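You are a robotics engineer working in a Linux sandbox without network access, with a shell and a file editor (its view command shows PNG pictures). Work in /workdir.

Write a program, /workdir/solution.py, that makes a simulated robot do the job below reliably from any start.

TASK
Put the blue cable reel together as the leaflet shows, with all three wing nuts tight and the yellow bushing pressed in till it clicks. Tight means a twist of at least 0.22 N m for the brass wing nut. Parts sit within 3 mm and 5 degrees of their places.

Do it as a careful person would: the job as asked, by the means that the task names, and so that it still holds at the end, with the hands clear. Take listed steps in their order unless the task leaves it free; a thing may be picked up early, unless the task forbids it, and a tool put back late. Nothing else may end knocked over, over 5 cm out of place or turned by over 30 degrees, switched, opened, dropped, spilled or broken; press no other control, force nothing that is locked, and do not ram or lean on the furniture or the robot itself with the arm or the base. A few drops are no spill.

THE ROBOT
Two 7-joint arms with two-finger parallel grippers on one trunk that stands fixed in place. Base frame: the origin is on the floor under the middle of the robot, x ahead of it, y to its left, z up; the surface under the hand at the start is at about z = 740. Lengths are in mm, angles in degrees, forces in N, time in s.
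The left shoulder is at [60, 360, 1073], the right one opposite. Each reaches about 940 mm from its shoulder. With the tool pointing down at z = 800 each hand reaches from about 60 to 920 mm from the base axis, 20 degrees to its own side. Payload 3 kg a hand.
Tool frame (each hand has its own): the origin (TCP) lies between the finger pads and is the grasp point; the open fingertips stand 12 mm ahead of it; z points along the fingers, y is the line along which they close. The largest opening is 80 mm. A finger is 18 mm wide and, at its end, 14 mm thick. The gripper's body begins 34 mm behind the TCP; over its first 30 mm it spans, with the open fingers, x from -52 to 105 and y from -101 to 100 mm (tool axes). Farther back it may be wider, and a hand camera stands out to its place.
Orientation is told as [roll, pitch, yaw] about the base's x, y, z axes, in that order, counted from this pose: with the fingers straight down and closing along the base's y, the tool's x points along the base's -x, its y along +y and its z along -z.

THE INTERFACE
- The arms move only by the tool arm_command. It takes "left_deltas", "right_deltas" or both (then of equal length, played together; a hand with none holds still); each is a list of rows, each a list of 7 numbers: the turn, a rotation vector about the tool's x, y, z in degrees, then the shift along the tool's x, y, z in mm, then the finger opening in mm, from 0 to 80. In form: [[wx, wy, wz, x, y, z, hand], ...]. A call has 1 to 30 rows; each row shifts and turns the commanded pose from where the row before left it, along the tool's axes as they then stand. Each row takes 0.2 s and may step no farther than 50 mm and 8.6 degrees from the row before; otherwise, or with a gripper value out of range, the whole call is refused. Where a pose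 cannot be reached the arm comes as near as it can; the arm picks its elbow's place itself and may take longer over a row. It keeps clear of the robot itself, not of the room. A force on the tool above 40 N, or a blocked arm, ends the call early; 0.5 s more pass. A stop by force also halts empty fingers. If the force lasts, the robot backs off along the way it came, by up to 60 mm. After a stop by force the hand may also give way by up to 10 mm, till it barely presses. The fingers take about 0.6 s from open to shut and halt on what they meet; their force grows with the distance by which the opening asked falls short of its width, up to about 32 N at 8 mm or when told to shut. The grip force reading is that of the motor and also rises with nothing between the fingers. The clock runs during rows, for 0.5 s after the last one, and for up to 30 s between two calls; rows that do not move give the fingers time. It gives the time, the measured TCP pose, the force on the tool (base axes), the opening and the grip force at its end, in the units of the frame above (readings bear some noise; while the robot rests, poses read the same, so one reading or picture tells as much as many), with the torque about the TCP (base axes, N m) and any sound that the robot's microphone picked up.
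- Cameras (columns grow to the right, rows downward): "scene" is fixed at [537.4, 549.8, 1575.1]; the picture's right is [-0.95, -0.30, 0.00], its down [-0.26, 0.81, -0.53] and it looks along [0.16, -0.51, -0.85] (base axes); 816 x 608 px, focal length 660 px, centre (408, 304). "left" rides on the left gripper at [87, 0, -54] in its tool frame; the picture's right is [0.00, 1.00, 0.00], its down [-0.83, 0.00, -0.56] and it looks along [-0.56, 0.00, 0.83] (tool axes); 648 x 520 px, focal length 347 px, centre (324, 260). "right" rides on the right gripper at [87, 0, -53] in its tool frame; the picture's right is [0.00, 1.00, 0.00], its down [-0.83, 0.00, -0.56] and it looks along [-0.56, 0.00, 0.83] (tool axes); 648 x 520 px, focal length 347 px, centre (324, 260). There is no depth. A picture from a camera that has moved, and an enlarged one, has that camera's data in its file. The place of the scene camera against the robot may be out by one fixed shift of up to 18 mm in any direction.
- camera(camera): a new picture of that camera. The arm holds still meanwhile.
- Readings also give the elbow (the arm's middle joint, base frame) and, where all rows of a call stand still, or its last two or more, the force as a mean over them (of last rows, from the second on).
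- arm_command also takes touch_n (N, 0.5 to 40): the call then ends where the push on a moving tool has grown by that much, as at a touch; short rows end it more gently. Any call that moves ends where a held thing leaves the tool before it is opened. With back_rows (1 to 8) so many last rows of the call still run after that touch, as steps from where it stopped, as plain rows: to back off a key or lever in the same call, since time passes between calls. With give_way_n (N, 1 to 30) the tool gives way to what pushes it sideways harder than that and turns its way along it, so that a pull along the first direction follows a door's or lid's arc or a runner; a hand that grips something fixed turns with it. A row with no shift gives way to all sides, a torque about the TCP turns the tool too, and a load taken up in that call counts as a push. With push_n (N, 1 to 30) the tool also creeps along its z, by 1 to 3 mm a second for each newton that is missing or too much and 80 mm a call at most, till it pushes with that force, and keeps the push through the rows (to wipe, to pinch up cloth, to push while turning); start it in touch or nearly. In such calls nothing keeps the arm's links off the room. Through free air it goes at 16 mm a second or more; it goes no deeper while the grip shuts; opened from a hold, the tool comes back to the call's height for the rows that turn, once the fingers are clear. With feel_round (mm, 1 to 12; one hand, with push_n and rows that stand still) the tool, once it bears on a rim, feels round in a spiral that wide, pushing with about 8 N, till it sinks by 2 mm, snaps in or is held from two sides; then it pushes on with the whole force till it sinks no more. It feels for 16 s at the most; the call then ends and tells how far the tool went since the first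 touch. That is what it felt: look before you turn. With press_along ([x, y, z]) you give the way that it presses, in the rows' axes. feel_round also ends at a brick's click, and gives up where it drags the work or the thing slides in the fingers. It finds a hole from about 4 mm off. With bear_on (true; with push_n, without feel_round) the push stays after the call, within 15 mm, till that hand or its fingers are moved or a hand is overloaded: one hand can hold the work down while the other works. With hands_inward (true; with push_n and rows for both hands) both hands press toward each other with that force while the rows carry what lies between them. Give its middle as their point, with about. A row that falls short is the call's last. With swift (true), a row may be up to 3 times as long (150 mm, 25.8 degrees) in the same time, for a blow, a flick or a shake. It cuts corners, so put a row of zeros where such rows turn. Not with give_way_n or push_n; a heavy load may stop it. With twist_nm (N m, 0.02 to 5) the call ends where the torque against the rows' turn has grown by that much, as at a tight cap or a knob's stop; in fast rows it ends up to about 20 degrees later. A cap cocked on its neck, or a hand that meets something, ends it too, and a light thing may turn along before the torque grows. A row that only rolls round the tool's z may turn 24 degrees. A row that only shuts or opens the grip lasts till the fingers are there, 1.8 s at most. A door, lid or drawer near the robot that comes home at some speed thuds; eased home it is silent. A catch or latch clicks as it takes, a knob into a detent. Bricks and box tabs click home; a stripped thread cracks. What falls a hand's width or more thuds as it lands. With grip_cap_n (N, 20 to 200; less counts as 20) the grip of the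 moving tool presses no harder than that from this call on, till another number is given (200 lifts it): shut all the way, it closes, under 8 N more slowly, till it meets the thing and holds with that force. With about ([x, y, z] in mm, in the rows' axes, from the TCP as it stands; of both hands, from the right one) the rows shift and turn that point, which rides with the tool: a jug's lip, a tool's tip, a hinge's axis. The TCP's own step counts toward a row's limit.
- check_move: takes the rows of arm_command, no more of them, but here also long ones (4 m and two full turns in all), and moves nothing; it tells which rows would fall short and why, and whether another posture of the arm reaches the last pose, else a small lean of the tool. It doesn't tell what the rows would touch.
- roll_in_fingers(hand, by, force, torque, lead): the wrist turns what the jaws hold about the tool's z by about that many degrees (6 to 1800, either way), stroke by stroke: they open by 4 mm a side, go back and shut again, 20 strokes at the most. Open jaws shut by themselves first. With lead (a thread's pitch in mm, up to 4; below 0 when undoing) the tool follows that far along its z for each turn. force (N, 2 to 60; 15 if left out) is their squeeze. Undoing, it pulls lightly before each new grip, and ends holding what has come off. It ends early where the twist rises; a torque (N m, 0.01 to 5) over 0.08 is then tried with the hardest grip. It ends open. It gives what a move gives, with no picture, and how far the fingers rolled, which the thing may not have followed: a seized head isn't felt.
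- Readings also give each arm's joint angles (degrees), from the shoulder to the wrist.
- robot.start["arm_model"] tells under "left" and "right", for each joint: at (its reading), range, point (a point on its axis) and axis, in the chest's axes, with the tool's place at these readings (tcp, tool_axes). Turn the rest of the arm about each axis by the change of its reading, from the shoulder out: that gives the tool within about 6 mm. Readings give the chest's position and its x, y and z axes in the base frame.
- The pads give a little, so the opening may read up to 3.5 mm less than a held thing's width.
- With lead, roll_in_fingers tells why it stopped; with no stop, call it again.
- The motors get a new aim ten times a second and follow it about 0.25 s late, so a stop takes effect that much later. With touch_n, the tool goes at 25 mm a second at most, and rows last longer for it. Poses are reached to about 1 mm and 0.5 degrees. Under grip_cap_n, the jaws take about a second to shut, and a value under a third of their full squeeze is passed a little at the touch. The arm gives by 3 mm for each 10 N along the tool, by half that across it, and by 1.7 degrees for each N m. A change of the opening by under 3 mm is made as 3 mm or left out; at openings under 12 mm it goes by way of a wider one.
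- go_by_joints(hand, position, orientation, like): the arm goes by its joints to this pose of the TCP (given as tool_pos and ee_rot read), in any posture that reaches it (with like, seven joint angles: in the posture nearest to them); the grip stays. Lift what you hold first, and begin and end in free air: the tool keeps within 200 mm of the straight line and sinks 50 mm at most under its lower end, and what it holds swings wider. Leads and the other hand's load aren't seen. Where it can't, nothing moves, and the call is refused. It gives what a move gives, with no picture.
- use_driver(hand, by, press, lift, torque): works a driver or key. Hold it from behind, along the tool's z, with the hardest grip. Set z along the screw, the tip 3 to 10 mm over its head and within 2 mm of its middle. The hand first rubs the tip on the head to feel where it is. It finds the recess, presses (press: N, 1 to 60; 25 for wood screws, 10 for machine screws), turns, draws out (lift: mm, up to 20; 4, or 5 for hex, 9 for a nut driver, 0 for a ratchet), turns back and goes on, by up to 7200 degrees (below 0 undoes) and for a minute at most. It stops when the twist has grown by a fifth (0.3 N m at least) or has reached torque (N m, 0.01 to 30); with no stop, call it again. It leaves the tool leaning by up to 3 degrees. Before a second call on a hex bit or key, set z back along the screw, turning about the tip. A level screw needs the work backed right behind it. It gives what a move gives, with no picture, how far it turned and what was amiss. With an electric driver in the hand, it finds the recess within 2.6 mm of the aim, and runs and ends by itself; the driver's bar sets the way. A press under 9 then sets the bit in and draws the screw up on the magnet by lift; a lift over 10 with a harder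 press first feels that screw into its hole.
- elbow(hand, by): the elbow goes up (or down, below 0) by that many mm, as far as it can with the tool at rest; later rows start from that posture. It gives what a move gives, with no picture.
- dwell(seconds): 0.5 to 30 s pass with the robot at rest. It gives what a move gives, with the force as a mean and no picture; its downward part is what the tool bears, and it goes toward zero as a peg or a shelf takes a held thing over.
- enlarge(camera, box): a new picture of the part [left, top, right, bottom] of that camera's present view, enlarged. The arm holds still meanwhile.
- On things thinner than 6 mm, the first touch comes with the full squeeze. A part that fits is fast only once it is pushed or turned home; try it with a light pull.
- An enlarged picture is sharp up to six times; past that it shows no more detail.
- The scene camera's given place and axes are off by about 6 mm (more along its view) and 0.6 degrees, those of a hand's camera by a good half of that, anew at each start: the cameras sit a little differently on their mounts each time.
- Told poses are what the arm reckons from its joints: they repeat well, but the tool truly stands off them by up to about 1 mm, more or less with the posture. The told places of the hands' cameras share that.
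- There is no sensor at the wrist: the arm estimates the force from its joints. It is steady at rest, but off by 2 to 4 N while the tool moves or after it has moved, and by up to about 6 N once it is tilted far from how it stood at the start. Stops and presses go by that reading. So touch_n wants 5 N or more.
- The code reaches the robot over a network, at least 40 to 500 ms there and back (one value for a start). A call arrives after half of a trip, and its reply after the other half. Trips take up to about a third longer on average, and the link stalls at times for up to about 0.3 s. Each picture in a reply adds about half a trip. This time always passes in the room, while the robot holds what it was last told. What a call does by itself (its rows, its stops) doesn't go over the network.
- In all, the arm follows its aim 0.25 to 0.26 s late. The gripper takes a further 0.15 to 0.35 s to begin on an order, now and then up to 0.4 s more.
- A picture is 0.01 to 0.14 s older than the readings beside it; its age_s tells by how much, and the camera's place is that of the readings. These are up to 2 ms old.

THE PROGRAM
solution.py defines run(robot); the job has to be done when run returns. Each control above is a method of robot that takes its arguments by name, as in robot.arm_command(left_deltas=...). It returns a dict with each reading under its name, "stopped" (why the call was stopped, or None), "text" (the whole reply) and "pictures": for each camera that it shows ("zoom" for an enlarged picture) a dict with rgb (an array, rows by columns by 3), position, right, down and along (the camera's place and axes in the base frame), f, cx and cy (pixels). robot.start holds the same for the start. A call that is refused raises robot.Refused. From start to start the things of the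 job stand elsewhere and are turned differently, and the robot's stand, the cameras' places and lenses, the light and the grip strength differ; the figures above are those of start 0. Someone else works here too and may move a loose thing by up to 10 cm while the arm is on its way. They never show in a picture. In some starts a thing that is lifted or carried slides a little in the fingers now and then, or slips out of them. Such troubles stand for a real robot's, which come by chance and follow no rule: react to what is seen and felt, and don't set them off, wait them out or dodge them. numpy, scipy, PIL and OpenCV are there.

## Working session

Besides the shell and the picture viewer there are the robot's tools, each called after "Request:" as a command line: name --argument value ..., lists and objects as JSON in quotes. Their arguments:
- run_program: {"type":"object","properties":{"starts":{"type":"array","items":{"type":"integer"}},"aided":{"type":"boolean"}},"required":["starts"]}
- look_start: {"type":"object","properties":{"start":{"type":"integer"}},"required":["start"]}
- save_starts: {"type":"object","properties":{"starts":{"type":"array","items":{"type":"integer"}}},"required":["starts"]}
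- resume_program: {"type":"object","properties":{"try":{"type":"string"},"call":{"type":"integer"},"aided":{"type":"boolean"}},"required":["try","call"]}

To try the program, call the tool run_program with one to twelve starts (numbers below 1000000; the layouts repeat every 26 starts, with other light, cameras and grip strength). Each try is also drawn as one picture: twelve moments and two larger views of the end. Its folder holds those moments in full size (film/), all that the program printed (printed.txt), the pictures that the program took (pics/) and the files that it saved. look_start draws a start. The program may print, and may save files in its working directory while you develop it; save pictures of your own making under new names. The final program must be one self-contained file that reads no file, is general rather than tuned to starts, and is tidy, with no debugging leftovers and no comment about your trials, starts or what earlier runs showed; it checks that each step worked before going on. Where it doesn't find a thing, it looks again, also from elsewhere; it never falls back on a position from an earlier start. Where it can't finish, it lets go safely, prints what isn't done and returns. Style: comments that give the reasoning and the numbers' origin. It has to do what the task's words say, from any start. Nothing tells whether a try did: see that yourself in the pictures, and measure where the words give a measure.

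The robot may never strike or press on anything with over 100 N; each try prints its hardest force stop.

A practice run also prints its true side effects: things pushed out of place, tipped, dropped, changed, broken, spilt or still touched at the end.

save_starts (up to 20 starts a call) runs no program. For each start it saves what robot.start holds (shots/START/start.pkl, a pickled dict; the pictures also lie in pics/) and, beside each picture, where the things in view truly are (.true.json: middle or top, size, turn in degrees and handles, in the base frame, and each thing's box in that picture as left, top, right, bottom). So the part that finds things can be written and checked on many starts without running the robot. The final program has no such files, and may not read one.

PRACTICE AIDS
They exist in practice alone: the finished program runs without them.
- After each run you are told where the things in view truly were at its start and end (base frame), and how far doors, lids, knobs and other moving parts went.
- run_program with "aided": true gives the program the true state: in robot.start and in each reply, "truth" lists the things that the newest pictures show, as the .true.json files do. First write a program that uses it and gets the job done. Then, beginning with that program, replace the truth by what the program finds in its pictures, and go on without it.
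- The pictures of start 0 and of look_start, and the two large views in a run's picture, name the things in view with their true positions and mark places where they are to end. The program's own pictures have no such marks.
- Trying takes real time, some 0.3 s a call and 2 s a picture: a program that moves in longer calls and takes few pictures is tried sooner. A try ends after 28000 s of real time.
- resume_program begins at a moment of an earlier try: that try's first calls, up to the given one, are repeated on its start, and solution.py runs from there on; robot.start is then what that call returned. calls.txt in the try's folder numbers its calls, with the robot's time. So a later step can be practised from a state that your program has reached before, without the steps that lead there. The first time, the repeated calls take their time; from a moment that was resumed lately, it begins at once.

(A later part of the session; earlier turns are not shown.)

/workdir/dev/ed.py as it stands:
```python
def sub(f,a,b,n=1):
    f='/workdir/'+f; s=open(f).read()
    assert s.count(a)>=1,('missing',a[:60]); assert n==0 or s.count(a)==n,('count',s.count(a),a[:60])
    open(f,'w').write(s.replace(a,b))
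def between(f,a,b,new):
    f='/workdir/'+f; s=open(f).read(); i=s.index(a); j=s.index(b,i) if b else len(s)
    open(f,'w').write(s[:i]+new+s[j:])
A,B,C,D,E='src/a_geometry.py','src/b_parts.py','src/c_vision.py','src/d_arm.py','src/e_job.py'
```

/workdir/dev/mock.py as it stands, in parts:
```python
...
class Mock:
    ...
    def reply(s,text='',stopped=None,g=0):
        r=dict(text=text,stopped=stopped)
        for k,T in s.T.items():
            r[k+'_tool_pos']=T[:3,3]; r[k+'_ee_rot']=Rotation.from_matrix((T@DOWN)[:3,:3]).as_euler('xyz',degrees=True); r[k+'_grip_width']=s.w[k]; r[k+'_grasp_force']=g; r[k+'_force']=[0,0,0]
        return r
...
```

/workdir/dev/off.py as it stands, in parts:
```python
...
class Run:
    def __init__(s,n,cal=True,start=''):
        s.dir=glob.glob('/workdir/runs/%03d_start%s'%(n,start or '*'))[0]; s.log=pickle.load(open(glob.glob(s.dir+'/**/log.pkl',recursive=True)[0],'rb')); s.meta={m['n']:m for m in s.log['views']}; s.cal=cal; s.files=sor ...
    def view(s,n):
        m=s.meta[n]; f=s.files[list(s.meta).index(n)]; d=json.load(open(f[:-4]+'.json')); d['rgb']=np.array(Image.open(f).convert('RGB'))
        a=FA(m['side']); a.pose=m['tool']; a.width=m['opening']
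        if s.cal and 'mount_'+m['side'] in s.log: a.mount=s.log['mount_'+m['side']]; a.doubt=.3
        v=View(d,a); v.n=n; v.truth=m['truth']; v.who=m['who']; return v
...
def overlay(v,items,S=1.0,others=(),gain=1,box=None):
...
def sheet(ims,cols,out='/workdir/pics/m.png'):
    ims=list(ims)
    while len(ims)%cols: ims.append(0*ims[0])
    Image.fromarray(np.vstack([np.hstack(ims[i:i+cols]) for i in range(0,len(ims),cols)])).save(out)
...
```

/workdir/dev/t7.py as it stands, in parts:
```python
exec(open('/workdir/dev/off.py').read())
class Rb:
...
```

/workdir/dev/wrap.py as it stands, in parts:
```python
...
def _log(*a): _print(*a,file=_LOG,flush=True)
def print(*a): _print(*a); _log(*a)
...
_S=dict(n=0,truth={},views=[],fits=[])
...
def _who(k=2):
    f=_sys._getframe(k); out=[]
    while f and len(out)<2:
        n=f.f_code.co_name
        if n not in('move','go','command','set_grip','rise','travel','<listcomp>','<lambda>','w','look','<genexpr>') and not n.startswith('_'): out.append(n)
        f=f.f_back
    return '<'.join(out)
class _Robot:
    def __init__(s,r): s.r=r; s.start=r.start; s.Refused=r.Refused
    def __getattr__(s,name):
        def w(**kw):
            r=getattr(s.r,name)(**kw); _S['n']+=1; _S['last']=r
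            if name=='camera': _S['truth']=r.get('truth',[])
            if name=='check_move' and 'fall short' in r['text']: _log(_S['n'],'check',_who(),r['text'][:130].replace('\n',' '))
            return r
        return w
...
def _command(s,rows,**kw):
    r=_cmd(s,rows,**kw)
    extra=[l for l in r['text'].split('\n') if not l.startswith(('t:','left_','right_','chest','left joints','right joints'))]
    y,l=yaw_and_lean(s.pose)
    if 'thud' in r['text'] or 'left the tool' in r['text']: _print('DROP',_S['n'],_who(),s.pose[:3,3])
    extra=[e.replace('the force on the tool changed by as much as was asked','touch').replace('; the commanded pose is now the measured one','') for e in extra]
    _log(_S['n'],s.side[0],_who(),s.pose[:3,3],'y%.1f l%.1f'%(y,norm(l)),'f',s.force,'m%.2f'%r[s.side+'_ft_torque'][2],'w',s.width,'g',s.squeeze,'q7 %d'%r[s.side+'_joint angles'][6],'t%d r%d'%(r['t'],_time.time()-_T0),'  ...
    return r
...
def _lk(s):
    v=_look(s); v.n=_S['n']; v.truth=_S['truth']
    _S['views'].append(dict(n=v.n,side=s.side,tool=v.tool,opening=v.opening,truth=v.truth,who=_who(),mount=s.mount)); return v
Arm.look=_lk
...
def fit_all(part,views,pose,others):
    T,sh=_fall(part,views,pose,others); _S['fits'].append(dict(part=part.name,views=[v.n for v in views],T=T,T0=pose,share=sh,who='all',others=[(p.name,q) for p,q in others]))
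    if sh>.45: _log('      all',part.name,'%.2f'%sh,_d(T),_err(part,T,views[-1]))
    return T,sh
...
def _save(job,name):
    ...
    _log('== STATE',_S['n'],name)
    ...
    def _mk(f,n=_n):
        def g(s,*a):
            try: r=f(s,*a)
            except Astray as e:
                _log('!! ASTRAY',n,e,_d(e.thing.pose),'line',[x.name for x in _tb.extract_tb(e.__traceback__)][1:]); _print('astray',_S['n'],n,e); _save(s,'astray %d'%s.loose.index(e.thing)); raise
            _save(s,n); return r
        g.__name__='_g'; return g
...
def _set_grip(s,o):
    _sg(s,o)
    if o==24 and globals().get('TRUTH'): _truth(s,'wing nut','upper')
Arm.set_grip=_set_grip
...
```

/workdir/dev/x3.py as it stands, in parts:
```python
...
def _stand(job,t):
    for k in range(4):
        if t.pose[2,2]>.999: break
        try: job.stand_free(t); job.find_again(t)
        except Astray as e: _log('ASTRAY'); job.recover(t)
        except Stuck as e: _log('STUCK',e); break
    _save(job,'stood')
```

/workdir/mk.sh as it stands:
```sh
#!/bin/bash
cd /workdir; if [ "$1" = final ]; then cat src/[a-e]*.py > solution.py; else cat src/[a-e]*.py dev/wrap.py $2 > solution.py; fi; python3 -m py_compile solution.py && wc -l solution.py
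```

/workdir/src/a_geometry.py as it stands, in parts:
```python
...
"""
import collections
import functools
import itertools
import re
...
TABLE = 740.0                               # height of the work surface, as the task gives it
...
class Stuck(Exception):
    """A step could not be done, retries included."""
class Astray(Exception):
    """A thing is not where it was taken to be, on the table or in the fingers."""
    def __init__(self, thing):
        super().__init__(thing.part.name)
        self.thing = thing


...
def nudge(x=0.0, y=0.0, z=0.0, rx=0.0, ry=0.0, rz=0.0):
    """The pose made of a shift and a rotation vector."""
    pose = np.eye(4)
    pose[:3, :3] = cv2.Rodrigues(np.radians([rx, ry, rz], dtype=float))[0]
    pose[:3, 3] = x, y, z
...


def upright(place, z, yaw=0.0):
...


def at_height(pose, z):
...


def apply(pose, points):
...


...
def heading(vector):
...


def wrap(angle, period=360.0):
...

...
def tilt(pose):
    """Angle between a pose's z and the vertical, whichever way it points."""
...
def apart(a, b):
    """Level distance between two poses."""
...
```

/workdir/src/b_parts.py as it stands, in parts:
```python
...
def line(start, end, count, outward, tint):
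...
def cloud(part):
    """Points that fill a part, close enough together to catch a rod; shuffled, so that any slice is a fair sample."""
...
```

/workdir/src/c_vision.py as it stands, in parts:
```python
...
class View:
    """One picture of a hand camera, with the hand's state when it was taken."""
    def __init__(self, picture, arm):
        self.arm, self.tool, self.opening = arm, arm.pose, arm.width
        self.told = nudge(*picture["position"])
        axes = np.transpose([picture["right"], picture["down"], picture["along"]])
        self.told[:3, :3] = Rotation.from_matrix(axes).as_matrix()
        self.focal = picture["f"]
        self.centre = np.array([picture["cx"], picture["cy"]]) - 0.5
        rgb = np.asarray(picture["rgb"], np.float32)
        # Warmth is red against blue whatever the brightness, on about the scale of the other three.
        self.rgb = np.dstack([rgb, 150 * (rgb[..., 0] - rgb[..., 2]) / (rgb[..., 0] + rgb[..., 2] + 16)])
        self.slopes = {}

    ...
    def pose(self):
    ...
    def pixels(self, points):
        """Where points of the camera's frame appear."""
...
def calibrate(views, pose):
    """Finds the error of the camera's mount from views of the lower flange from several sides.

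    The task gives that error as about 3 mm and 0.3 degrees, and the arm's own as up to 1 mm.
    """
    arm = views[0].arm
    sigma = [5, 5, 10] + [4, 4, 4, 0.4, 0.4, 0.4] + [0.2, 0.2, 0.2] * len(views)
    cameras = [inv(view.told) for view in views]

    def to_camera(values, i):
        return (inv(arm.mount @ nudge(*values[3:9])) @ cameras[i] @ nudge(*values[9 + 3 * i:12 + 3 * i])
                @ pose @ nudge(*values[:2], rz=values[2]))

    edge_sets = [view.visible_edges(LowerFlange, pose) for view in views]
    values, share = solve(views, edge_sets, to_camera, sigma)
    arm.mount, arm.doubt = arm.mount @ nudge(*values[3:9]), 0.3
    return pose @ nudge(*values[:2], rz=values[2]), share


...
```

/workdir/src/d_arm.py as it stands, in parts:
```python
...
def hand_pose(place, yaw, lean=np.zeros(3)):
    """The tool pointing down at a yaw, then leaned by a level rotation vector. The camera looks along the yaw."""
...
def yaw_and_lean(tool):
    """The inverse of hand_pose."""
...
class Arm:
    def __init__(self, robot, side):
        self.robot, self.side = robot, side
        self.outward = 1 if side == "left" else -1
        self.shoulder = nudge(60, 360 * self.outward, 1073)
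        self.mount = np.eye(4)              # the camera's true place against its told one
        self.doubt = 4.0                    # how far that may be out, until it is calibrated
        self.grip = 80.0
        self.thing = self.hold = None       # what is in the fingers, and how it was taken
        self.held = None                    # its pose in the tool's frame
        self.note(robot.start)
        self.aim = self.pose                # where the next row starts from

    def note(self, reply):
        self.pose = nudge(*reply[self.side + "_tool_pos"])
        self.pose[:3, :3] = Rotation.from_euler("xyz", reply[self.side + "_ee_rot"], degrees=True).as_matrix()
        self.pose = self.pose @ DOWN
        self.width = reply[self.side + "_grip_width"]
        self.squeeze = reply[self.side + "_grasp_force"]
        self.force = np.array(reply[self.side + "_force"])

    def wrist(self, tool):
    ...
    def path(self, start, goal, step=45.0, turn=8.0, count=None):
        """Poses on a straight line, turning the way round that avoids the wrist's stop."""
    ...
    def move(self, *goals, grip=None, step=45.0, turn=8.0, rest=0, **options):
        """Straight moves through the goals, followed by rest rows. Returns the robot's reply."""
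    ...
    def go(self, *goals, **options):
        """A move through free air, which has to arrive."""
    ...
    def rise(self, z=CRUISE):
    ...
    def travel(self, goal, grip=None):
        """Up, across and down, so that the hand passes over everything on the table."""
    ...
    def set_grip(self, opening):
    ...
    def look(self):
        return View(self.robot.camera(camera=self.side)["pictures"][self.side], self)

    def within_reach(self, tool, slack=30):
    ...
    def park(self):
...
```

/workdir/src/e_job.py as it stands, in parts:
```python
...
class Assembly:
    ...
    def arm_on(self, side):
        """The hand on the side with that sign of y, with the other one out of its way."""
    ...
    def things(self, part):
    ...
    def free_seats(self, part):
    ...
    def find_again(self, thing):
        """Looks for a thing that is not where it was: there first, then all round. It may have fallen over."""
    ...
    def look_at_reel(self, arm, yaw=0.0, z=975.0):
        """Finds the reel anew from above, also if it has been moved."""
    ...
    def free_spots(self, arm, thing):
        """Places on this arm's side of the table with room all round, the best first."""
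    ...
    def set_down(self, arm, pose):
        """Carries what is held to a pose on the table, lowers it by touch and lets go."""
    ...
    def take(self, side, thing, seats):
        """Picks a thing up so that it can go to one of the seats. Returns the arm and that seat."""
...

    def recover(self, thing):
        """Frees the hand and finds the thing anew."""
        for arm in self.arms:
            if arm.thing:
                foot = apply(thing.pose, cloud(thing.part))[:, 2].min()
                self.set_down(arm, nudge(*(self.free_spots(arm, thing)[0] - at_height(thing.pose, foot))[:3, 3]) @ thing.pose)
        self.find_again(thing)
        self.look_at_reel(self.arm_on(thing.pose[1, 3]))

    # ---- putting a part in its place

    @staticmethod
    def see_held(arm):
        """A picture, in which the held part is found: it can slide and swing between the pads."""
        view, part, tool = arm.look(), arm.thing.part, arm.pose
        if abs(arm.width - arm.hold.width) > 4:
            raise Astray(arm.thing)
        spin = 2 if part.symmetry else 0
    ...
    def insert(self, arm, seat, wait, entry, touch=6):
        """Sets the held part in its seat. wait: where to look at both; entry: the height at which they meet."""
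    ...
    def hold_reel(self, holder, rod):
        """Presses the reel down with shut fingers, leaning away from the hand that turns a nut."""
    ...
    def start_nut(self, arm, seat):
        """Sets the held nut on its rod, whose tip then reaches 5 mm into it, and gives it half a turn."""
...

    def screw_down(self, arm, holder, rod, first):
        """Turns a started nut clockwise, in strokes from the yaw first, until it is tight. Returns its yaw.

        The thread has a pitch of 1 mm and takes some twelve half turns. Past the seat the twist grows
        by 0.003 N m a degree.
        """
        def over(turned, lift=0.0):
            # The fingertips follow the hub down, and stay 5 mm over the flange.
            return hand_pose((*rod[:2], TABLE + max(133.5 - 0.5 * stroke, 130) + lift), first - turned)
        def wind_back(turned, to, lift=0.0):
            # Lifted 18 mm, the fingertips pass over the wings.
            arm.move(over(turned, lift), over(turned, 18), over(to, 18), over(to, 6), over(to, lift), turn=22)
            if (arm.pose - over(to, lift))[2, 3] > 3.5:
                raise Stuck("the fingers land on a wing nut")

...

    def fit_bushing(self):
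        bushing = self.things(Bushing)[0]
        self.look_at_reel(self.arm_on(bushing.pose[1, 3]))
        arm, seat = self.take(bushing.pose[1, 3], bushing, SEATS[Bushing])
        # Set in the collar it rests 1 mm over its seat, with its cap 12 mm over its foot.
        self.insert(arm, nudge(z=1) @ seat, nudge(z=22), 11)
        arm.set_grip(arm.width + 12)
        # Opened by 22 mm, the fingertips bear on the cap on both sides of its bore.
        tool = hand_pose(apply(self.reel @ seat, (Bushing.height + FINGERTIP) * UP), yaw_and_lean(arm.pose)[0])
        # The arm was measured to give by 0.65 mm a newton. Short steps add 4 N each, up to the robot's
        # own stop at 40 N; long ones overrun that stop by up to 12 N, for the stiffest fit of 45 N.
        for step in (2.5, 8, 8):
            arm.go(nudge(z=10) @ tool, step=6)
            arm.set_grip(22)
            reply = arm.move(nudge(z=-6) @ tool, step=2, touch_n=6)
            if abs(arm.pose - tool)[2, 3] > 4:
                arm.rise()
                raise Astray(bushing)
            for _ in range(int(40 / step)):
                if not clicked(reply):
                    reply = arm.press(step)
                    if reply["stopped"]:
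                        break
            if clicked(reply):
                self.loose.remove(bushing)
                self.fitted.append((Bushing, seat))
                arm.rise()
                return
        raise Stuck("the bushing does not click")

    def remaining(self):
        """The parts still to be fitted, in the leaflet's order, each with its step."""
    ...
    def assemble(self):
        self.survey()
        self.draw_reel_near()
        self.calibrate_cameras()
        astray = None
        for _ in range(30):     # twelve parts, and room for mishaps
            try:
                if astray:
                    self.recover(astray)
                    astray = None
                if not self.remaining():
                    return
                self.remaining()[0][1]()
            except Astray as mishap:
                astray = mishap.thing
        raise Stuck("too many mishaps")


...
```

```bash
cd /workdir && cat > /tmp/e.py <<'E'
import sys; sys.path.insert(0,'dev')
from ed import *
sub(D,'''        self.force = np.array(reply[self.side + "_force"])
''','''        self.twist = reply[self.side + "_ft_torque"][2]
''')
between(E,"    def screw_down(","    def fit_bushing(",'''    def screw_down(self, arm, holder, nut, first, fresh):
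        """Turns a nut on its rod clockwise until it is tight. fresh: it has just had its first half turn.

        Angles count clockwise from the yaw first. The thread has a pitch of 1 mm and is 6 mm long.
        Past the seat the twist was measured to grow by 0.003 N m a degree.
        """
        rod, height = nut.pose[:2, 3], 5.5 if fresh else nut.pose[2, 3] - TABLE - 111
        turned = (first - heading(nut.pose[:3, 0]) + 10) % 180 - 10

        def over(angle, lift=0.0):
            # The fingertips follow the hub down, and stay 5 mm over the flange.
            return hand_pose((*rod, TABLE + 128 + max(height + lift, 2)), first - angle)

        def wind_back(angle, to, lift=0.0):
            # Lifted 19 mm, the fingertips pass over the wings.
            arm.move(over(angle, lift), over(angle, 19), over(to, 19), over(to, 8), over(to, lift), turn=22, touch_n=None)
            if (arm.pose - over(to, lift))[2, 3] > 3.5:
                raise Astray(nut)

        if fresh:
            # While the nut runs free, the fingers stand astride its hub and push the wings, which lag
            # 38 degrees behind. At the seat the wings start to press the jaws apart.
            turned = 180
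            arm.set_grip(22)
            arm.go(over(turned), grip=18)
            while arm.squeeze < 2.5 and height > 0:
                wind_back(turned - 20, 0)
                # Near the seat the strokes are cut short, or the whole reel would turn along.
                for turned in range(210 if height > 1 else 70, 211, 70):
                    arm.move(over(turned), turn=22)
                    if arm.squeeze >= 2.5:
                        break
                height -= 0.5
            turned -= 38
            arm.set_grip(24)
            arm.go(over(turned, 6.3))
        else:
            arm.travel(over(turned, 19), grip=24)
            wind_back(turned, turned, 6.3)

        # The rest is done with the reel held and the jaws shut on the wings, level with the rod's tip.
        # 130 degrees past the seat make 0.39 N m.
        outside = self.hold_reel(holder, np.append(rod, 0))
        to_go, twist = 130 if fresh else 30, 0.0
        for _ in range(24):
            if turned > 190:
                wind_back(turned, turned - 180, 6.3)
                turned, height = turned - 180, max(height - 0.5, 0)
            arm.set_grip(0)
            if not 2 < arm.width < 7:
                break
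            goal = min(turned + to_go, 210)
            stopped = arm.move(over(goal, 6.3), turn=6, twist_nm=1.3)["stopped"]
            # The wrist's friction falsifies the twist reading by up to 0.25 N m, but not its drop on
            # letting go. Pads that pinch the rod as well add about 0.2 N m.
            loaded = arm.twist - 0.2 * (arm.width > 4)
            arm.set_grip(24)
            turned, to_go, twist = goal, to_go - (goal - turned), 1.0 if stopped else loaded - arm.twist
            if twist > (0.3 if to_go < 1 else 0.7):
                break
            to_go = to_go or np.clip((0.42 - twist) / 0.003, 30, 130)
        arm.set_grip(24)
        arm.rise()
        holder.go(nudge(z=15) @ holder.aim, outside)
        nut.pose = upright(rod, TABLE + 111 + height, yaw_and_lean(arm.pose)[0])
        if twist <= 0.3:
            raise Astray(nut)

    def fit_nut(self):
        pairs = itertools.product(sorted(self.things(Nut), key=lambda thing: thing.pose[1, 3]),
                                  sorted(self.free_seats(Nut), key=lambda seat: (self.reel @ seat)[1, 3]))
        # A nut that a mishap has left on its thread must not be pulled at.
        nut, seat = min(pairs, key=lambda pair: norm((pair[0].pose - self.reel @ pair[1])[:3, 3]) > 5)
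        fresh = norm((nut.pose - self.reel @ seat)[:3, 3]) > 5
        side = (self.reel @ seat - self.reel)[1, 3]
        arm = self.arm_on(side)
        # Over these strokes the camera stays on the side away from the other hand.
        first = 95 - 90 * np.sign(side)
        if fresh:
            self.look_at_reel(arm)
            arm, seat = self.take(side, nut, [seat @ nudge(rz=first + 6 + flip - heading(self.reel[:3, 0])) for flip in (0, 180)])
            if abs(wrap(yaw_and_lean(self.reel @ seat @ arm.hold.pose)[0] - first)) > 90:
                seat = seat @ nudge(rz=180)
            self.start_nut(arm, seat)
        self.screw_down(arm, self.arms[arm is self.left], nut, first, fresh)
        self.loose.remove(nut)
        self.fitted.append((Nut, upright(seat[:2, 3], 111, heading((inv(self.reel) @ nut.pose)[:3, 0]))))

''')
sub(E,", turn=22, touch_n=None)",", turn=22)")
sub('dev/wrap.py',"'f',s.force,","'f',np.array(r[s.side+'_force']),")
sub('dev/off.py',"s.fits=s.log['fits']","s.fits=s.log['fits']; s.files=s.files[len(s.files)-len(s.meta):]")
E
python3 /tmp/e.py; grep -n "\.force" src/*.py; python3 - <<'E'
exec(open('/workdir/dev/off.py').read())
R=Run(34); ims=[]
print(len(R.files),len(R.meta))
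for n in (281,287):
    v=R.view(n); fs=[f for f in R.fits if f['views']==[n] and f['part']=='bushing']
    for f in fs: ims.append(overlay(v,[(Bushing,f['T'])],S=2,box=(220,250,430,520)))
sheet(ims,4)
E
```

```text
32 32
```

View /workdir/pics/m.png

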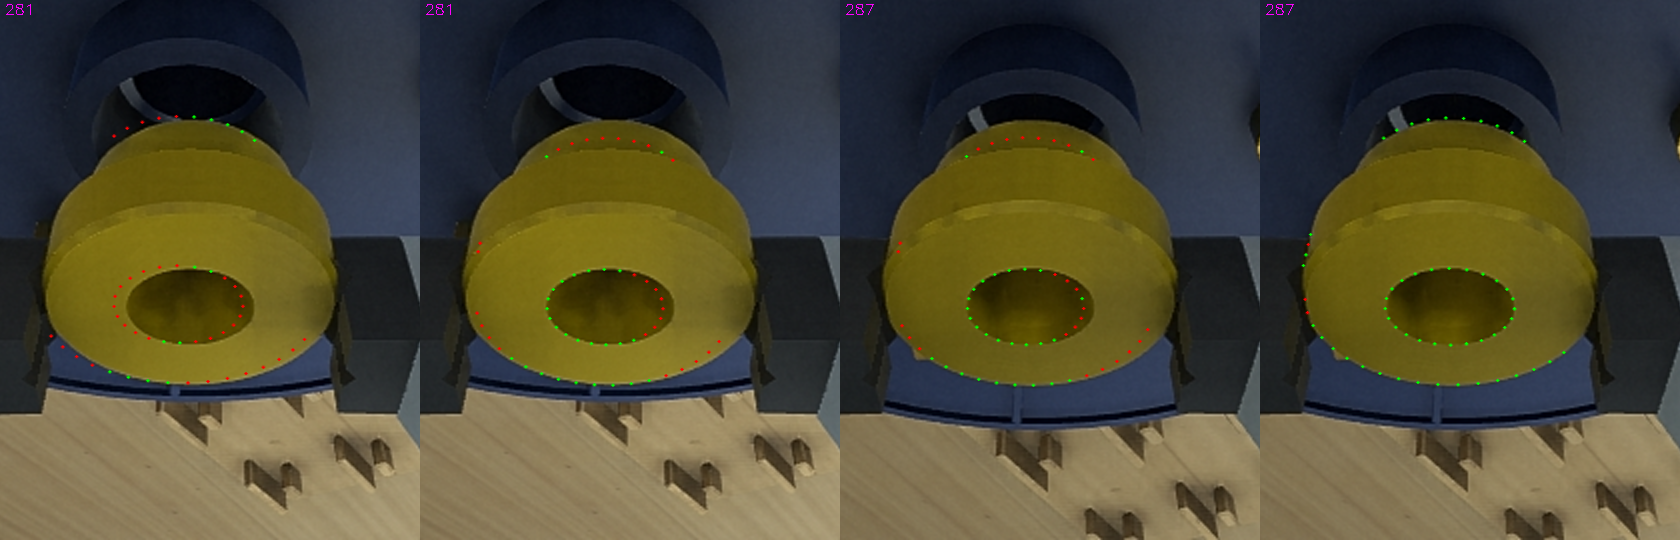

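```bash
cd /workdir && python3 - <<'E'
exec(open('/workdir/dev/off.py').read())
R=Run(34); ims=[]
for n in (269,274,281,54,61,131):
    v=R.view(n); im=overlay(v,[],S=2,gain=1.6)
    for s in(-1,1):
        for x in (-9,9):
            p=v.pixels(apply(inv(v.pose)@v.tool,np.array([[x,s*v.opening/2,z] for z in(13.3,-6)])))
            p=((p+.5)*2-.5).astype(int); cv2.line(im,tuple(p[0]),tuple(p[1]),(255,0,0),1)
    im=im[600:1040,330:950].copy(); cv2.putText(im,'%d w%.1f'%(n,v.opening),(4,14),0,0.5,(255,0,255),1); ims.append(im)
sheet(ims,3)
print(R.log['mount_right'],R.log['mount_left'])
E
```

```text
[[ 1.   -0.    0.    2.07]
 [ 0.    1.   -0.   -0.96]
 [-0.    0.    1.   -0.37]
 [ 0.    0.    0.    1.  ]] [[ 1.   -0.    0.   -0.09]
 [ 0.    1.    0.   -2.93]
 [-0.   -0.    1.    2.4 ]
 [ 0.    0.    0.    1.  ]]
```

View /workdir/pics/m.png

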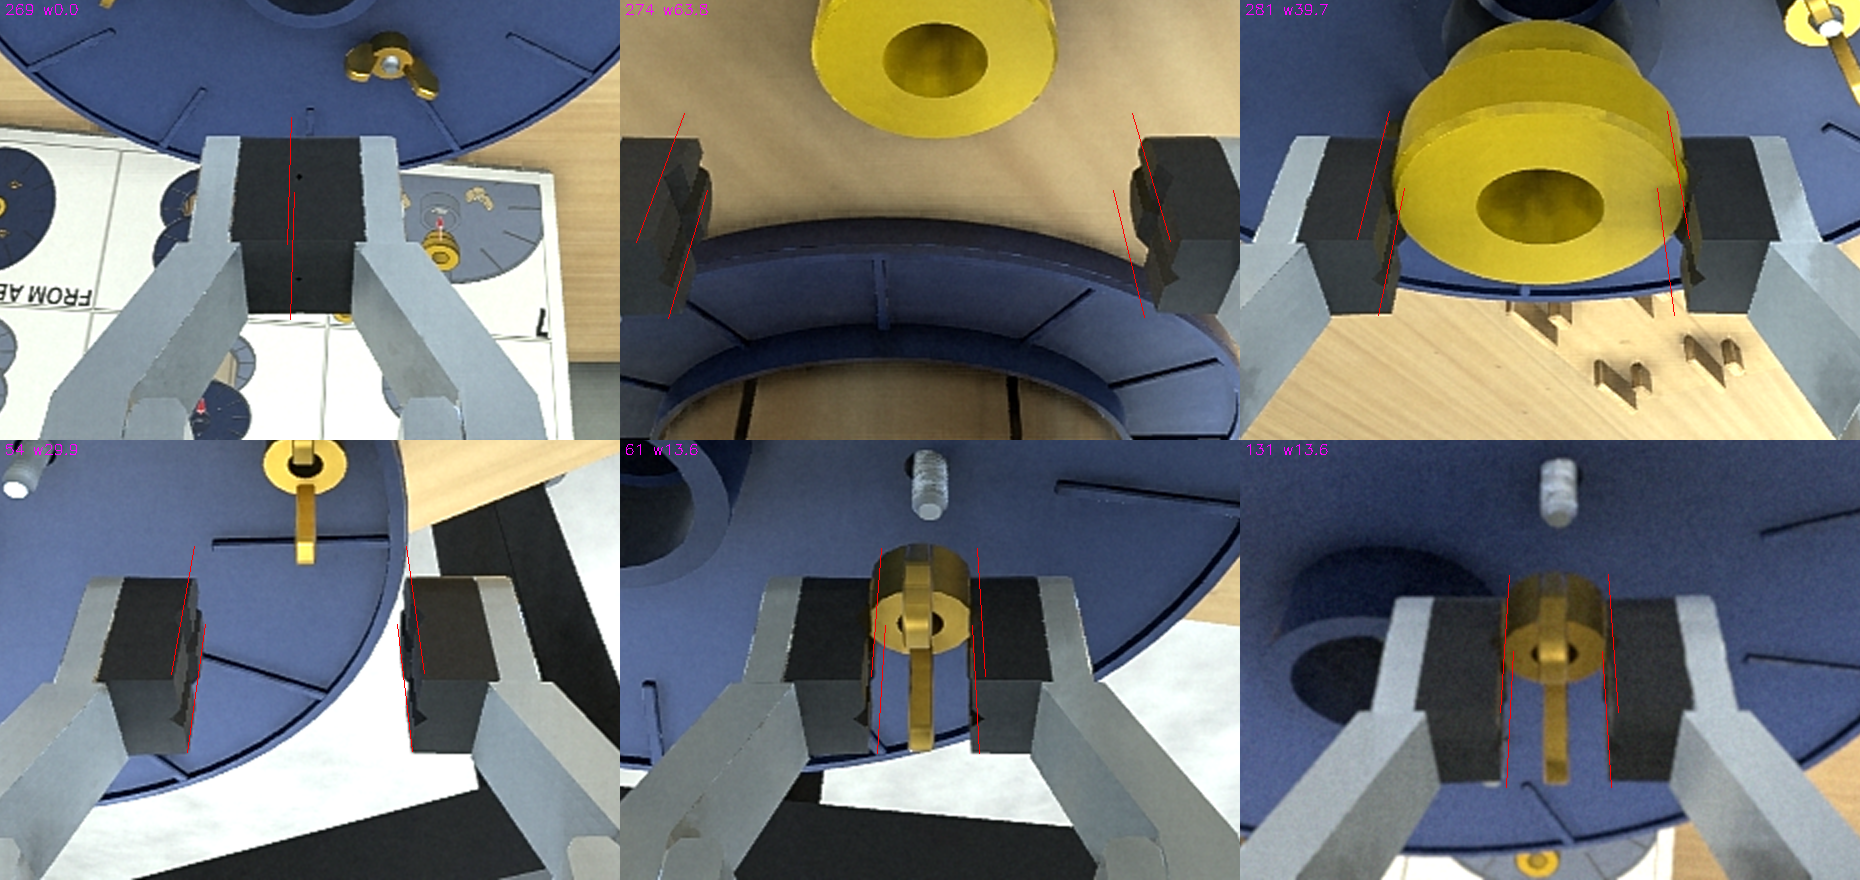

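```bash
cd /workdir && python3 - <<'E'
exec(open('/workdir/dev/off.py').read())
for r in (34,26,31):
  R=Run(r)
  for side in('right','left'):
    rows=[]
    for n in R.meta:
        if R.meta[n]['side']!=side: continue
        f=R.files[list(R.meta).index(n)]; d=json.load(open(f[:-4]+'.json')); tool=R.meta[n]['tool']
        rel=apply(inv(tool),np.array(d['position'])); ax=tool[:3,:3].T@np.transpose([d['right'],d['down'],d['along']])
        rows.append((n,tool,np.array(d['position']),rel,Rotation.from_matrix(ax)))
    A=np.vstack([np.hstack([t[:3,:3],np.eye(3)]) for _,t,p,_,_ in rows]); b=np.concatenate([p-t[:3,3] for _,t,p,_,_ in rows])
    x=np.linalg.lstsq(A,b,rcond=1e-2)[0]; print(r,side,len(rows),x,'rms',np.std(A@x-b).round(2))
    if r==34:
      for n,t,p,rel,ax in rows[::2]: print('   ',n,t[:3,3].round(),round(yaw_and_lean(t)[0]),rel,(ax*rows[0][4].inv()).as_rotvec(degrees=True))
print(d)
E
```

```text
34 right 19 [ 86.48   0.05 -53.32  -1.21   1.04  -0.12] rms 0.16
    5 [ 625. -305.  788.] 71 [ 85.6    1.51 -53.35] [0. 0. 0.]
    18 [ 614. -362.  971.] 35 [ 86.93   1.71 -53.36] [ 0.06  0.07 -0.01]
    22 [ 714. -325.  970.] -175 [ 85.42  -0.63 -53.35] [ 0.04 -0.01  0.05]
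    29 [ 650. -298.  784.] 88 [ 85.44   1.41 -53.39] [ 0.07  0.02 -0.02]
    45 [ 642. -141.  970.] 35 [ 86.89   1.7  -53.39] [0.13 0.06 0.03]
    49 [ 742. -105.  970.] -175 [ 85.33  -1.   -53.15] [ 0.01 -0.01 -0.  ]
    61 [708. -65. 892.] -169 [ 85.42  -1.53 -53.05] [-0.04 -0.09 -0.06]
    113 [707. -66. 875.] 144 [ 84.97  -0.01 -52.85] [ 0.01  0.03 -0.01]
    274 [ 597. -176.  793.] 60 [ 86.39   1.57 -53.2 ] [ 0.1   0.04 -0.04]
    287 [702. -20. 912.] 62 [ 86.13   1.35 -53.26] [ 0.02  0.03 -0.03]
34 left 13 [ 86.6    0.04 -26.3    0.34  -0.3   26.34] rms 0.15
    118 [666. -10. 974.] 0 [ 86.3   -0.01 -52.6 ] [0. 0. 0.]
    131 [659.  14. 893.] 11 [ 86.51  -0.49 -52.75] [-0.04 -0.04 -0.12]
    181 [658.  15. 872.] 155 [ 87.12   0.09 -52.75] [-0.08 -0.05 -0.14]
    190 [659.  15. 872.] -93 [ 86.33   0.51 -52.65] [-0.04 -0.12 -0.09]
    200 [639. 282. 788.] -71 [ 86.01   0.35 -52.45] [-0.07 -0.11 -0.09]
    250 [753.  14. 870.] -55 [ 86.1   -0.18 -52.75] [-0.01 -0.12 -0.11]
    264 [752.  14. 873.] -116 [ 86.67   0.4  -52.75] [-0.01 -0.15 -0.09]
26 right 13 [ 86.55   0.06 -26.59  -1.23   1.09  26.56] rms 0.2
26 left 33 [ 86.43  -0.21 -26.28   0.33  -0.06  26.34] rms 0.24
31 right 23 [ 86.63   0.06 -26.67  -1.08  -0.42  26.67] rms 0.25
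31 left 46 [ 86.55  -0.05 -26.45   0.28   0.19  26.42] rms 0.24
{'position': [754.3, 296.1, 1003.1], 'right': [-0.1766, -0.9842, 0.001], 'down': [-0.8122, 0.1463, 0.5647], 'along': [-0.556, 0.0989, -0.8253], 'f': 346.6, 'cx': 324.0, 'cy': 260.0, 'age_s': 0.053}
```

```bash
cd /workdir && tail -5 runs/034_start4/calls.txt | cut -c1-200; grep -n "camera" runs/002_start0/solution.py | head -5; grep -n "camera" old/* 2>/dev/null | head -8; head -c 1500 runs/002_start0/printed.txt
```

```text
521 952.5 s arm_command
522 953.5 s arm_command
523 954.6 s arm_command
524 955.6 s arm_command
525 958.7 s arm_command
5:    r=robot.enlarge(camera='scene',box=[0,0,280,350])
7:    r=robot.enlarge(camera='scene',box=[20,140,160,260])
8:    r=robot.enlarge(camera='scene',box=[80,20,220,170])
9:    r=robot.enlarge(camera='scene',box=[80,200,220,345])
10:    r=robot.enlarge(camera='scene',box=[130,80,270,250])
{'stopped': None, 'text': 't: 0.0\nleft_tool_pos: [602.4, 280.1, 992.4]\nleft_ee_rot: [0.1, 0.1, -0.1]\nleft_force: [0.0, 0.0, 0.0]\nleft_ft_torque: [0.0, 0.0, 0.0]\nleft_grip_width: 80.1\nleft_grasp_force: 0.1\nleft_joint angles: [4.3, 5.4, 4.1, 124.1, -0.6, 50.7, 8.7]\nleft_elbow: [171.0, 346.1, 1380.2]\nright_tool_pos: [623.5, -187.2, 1018.3]\nright_ee_rot: [0.0, -0.1, 0.0]\nright_force: [0.0, 0.0, 0.0]\nright_ft_torque: [0.0, 0.0, 0.0]\nright_grip_width: 80.1\nright_grasp_force: 0.1\nright_joint angles: [11.5, 10.0, 5.8, 113.8, -1.3, 56.1, 17.9]\nright_elbow: [191.9, -325.0, 1370.0]\nchest position: [0.0, -0.0, 1072.9]\nchest axes: [[1.0, 0.0, 0.0], [0.0, 1.0, 0.0], [0.0, 0.0, 1.0]]', 't': 0.0, 'left_tool_pos': [602.4, 280.1, 992.4], 'left_ee_rot': [0.1, 0.1, -0.1], 'left_force': [0.0, 0.0, 0.0], 'left_ft_torque': [0.0, 0.0, 0.0], 'left_grip_width': 80.1, 'left_grasp_force': 0.1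, 'left_joint angles': [4.3, 5.4, 4.1, 124.1, -0.6, 50.7, 8.7], 'left_elbow': [171.0, 346.1, 1380.2], 'right_tool_pos': [623.5, -187.2, 1018.3], 'right_ee_rot': [0.0, -0.1, 0.0], 'right_force': [0.0, 0.0, 0.0], 'right_ft_torque': [0.0, 0.0, 0.0], 'right_grip_width': 80.1, 'right_grasp_force': 0.1, 'right_joint angles': [11.5, 10.0, 5.8, 113.8, -1.3, 56.1, 17.9], 'right_elbow': [191.9, -325.0, 1370.0], 'chest position': [0.0, -0.0, 1072.9], 'chest axes': [[1.0, 0.0, 0.0], [0.0, 1.0, 0.0], [0.0, 0.0, 1.0]], 'truth': [{'name': 'lower reel flange', 'centre': [765.0, 8.0, 801.0], 'size': [240.0, 240.0, 
```

```bash
cd /workdir && cat > /tmp/e.py <<'E'
import sys; sys.path.insert(0,'dev')
from ed import *
sub(C,'''        self.told = nudge(*picture["position"])
''','''        # The camera's told place strays from the tool's by up to 1.5 mm, so it is reckoned from the tool's.
        self.told = nudge(*apply(arm.pose, arm.lens))
''')
sub(D,'''        self.aim = self.pose                # where the next row starts from
''','''        self.aim = self.pose                # where the next row starts from
        self.lens = apply(inv(self.pose), np.array(robot.start["pictures"][side]["position"]))
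''')
sub(D,'''        return View(self.robot.camera(camera=self.side)["pictures"][self.side], self)
''','''        reply = self.robot.camera(camera=self.side)
        if "t" in reply:
            self.note(reply)
        return View(reply["pictures"][self.side], self)
''')
sub(C,"sigma = [5, 5, 10] + [4, 4, 4,","sigma = [5, 5, 10] + [4.5, 4.5, 4.5,")
between(E,"    def recover(self, thing):","    # ---- putting a part",'''    def free_hands(self):
        """Stands what is held on the table and lifts both hands, a leaning one last."""
        for arm in sorted(self.arms, key=lambda arm: tilt(arm.pose)):
            if thing := arm.thing:
                foot = apply(thing.pose, cloud(thing.part))[:, 2].min()
                self.set_down(arm, nudge(*(self.free_spots(arm, thing)[0] - at_height(thing.pose, foot))[:3, 3]) @ thing.pose)
            arm.rise()

    def recover(self, thing):
        """After a mishap: frees the hands, and finds the thing concerned, if any, and the reel anew."""
        self.free_hands()
        if thing:
            self.find_again(thing)
        self.look_at_reel(self.arm_on((thing.pose if thing else self.reel)[1, 3]))

''')
between(E,"        astray = None\n        for _ in range(30)","",'''        mishaps, stray = [], None
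        while self.remaining():
            try:
                if mishaps and mishaps[-1]:
                    self.recover(stray)
                    mishaps[-1] = None
                self.remaining()[0][1]()
            except Astray as mishap:
                stray = mishap.thing
                mishaps.append(mishap)
            except Stuck as mishap:
                stray = self.left.thing or self.right.thing or (stray if mishaps and mishaps[-1] else None)
                mishaps.append(mishap)
                self.setbacks += 1
                if self.setbacks > 3:
                    raise
            if len(mishaps) > 18:
                raise Stuck("too many mishaps")

    def withdraw(self):
        """Takes the hands away. What is still held is let go only once it rests on something."""
        with contextlib.suppress(Stuck, Astray):
            self.free_hands()
        for arm in self.arms:
            with contextlib.suppress(Stuck, Astray):
                if arm.thing:
                    arm.move(at_height(arm.aim, TABLE), step=5, touch_n=6)
                    arm.set_grip(arm.hold.opening)
                arm.park()


def run(robot):
    job = Assembly(robot)
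    try:
        job.assemble()
        print("The reel is together.")
    except (Stuck, robot.Refused) as reason:
        print(f"Stopped: {reason}. Not fitted: {', '.join(part.name for part, _ in job.remaining())}.")
    finally:
        job.withdraw()
''')
between(E,"        mishaps, stray = [], None","    def withdraw(",'''        # A part that slips or is moved is an everyday matter; being stuck gets three more tries in all.
        patience = {Astray: 18, Stuck: 3}
        upset, stray = False, None
        while self.remaining():
            try:
                if upset:
                    self.recover(stray)
                    upset, stray = False, None
                self.remaining()[0][1]()
            except (Astray, Stuck) as mishap:
                upset, stray = True, getattr(mishap, "thing", self.left.thing or self.right.thing or stray)
                patience[type(mishap)] -= 1
                if patience[type(mishap)] < 0:
                    raise

''')
sub(E,"except (Stuck, robot.Refused) as reason:","except (Stuck, Astray, robot.Refused) as reason:")
sub(A,"super().__init__(thing.part.name)",'super().__init__(f"the {thing.part.name} goes astray")')
sub(A,"import collections\n","import collections\nimport contextlib\n")
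sub('dev/wrap.py',"            _save(s,n); return r","            except Stuck as e:\n                _log('!! STUCK',n,e,'line',[x.name for x in _tb.extract_tb(e.__traceback__)][1:]); _print('stuck',_S['n'],n,e); _save(s,'stuck'); raise\n            _save(s,n); return r")
sub('dev/wrap.py',"            if name=='camera': _S['truth']=r.get('truth',[])","            if name=='camera':\n                _S['truth']=r.get('truth',[])\n                if not _S['views']: _log('camera keys',list(r))")
sub('dev/wrap.py',"views=[v.n for v in views],T=T,T0=pose,share=sh,who='all'","views=[v.n for v in views],T=T,T0=pose,share=sh,who='all'")
sub('dev/wrap.py',"who=_who(),mount=s.mount)","who=_who(),mount=s.mount,lens=s.lens)")
sub('dev/off.py',"a.width=m['opening']","a.width=m['opening']; a.lens=m.get('lens',apply(inv(m['tool']),np.array(d['position'])))")
sub('dev/wrap.py',"            if name=='check_move'","            if name=='arm_command' and 'crack' in r['text']: _print('CRACK',_S['n'])\n            if name=='check_move'")
sub('dev/wrap.py',"globals().get('TRUTH')","globals().get('TRUTH',1) and s.robot.start.get('truth')")
E
python3 /tmp/e.py; ./mk.sh
```

```text
1881 solution.py
```

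Request:
run_program --starts '[1]' --aided true

```text
start 1: the program ran to its end; ended at 909 s after 487 calls; force stops 0; side effects: none; picture: runs/037_start1/film.png
truly, at the start (base frame, mm): lower reel flange middle [788.0, 23.0, 801.0], turned -102.0 degrees; barrel stave middle [720.0, 381.0, 795.0], turned -90.0 degrees; barrel stave middle [783.0, 381.0, 795.0], turned -90.0 degrees; barrel stave middle [846.0, 381.0, 795.0], turned -90.0 degrees; barrel stave middle [720.0, 277.0, 795.0], turned -90.0 degrees; barrel stave middle [783.0, 277.0, 795.0], turned -90.0 degrees; barrel stave middle [846.0, 277.0, 795.0], turned -90.0 degrees; axle tube middle [585.0, 104.0, 785.0], turned -72.0 degrees; upper reel flange middle [820.0, -291.0, 755.0], turned -90.0 degrees; axle bushing middle [654.0, -192.0, 751.0], turned -116.0 degrees; brass wing nut middle [568.0, 273.0, 749.0], turned -126.0 degrees; brass wing nut middle [590.0, 346.0, 749.0], turned -87.0 degrees; brass wing nut middle [556.0, -160.0, 749.0], turned -87.0 degrees; stave comb middle [785.0, 329.0, 752.0], turned -90.0 degrees
truly, at the end (base frame, mm): lower reel flange middle [702.0, 31.0, 801.0], turned 152.0 degrees; barrel stave middle [739.0, -26.0, 795.0], turned -148.0 degrees; barrel stave middle [671.0, -28.0, 795.0], turned 152.0 degrees; upper reel flange middle [704.0, 32.0, 851.0], turned -89.0 degrees; axle bushing middle [704.0, 32.0, 866.0], turned -113.0 degrees; brass wing nut middle [655.0, 56.0, 860.0], turned -114.0 degrees; brass wing nut middle [748.0, 59.0, 860.0], turned -115.0 degrees; brass wing nut middle [704.0, -23.0, 860.0], turned -114.0 degrees; stave comb middle [785.0, 329.0, 752.0], turned -90.0 degrees
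The reel is together.
```

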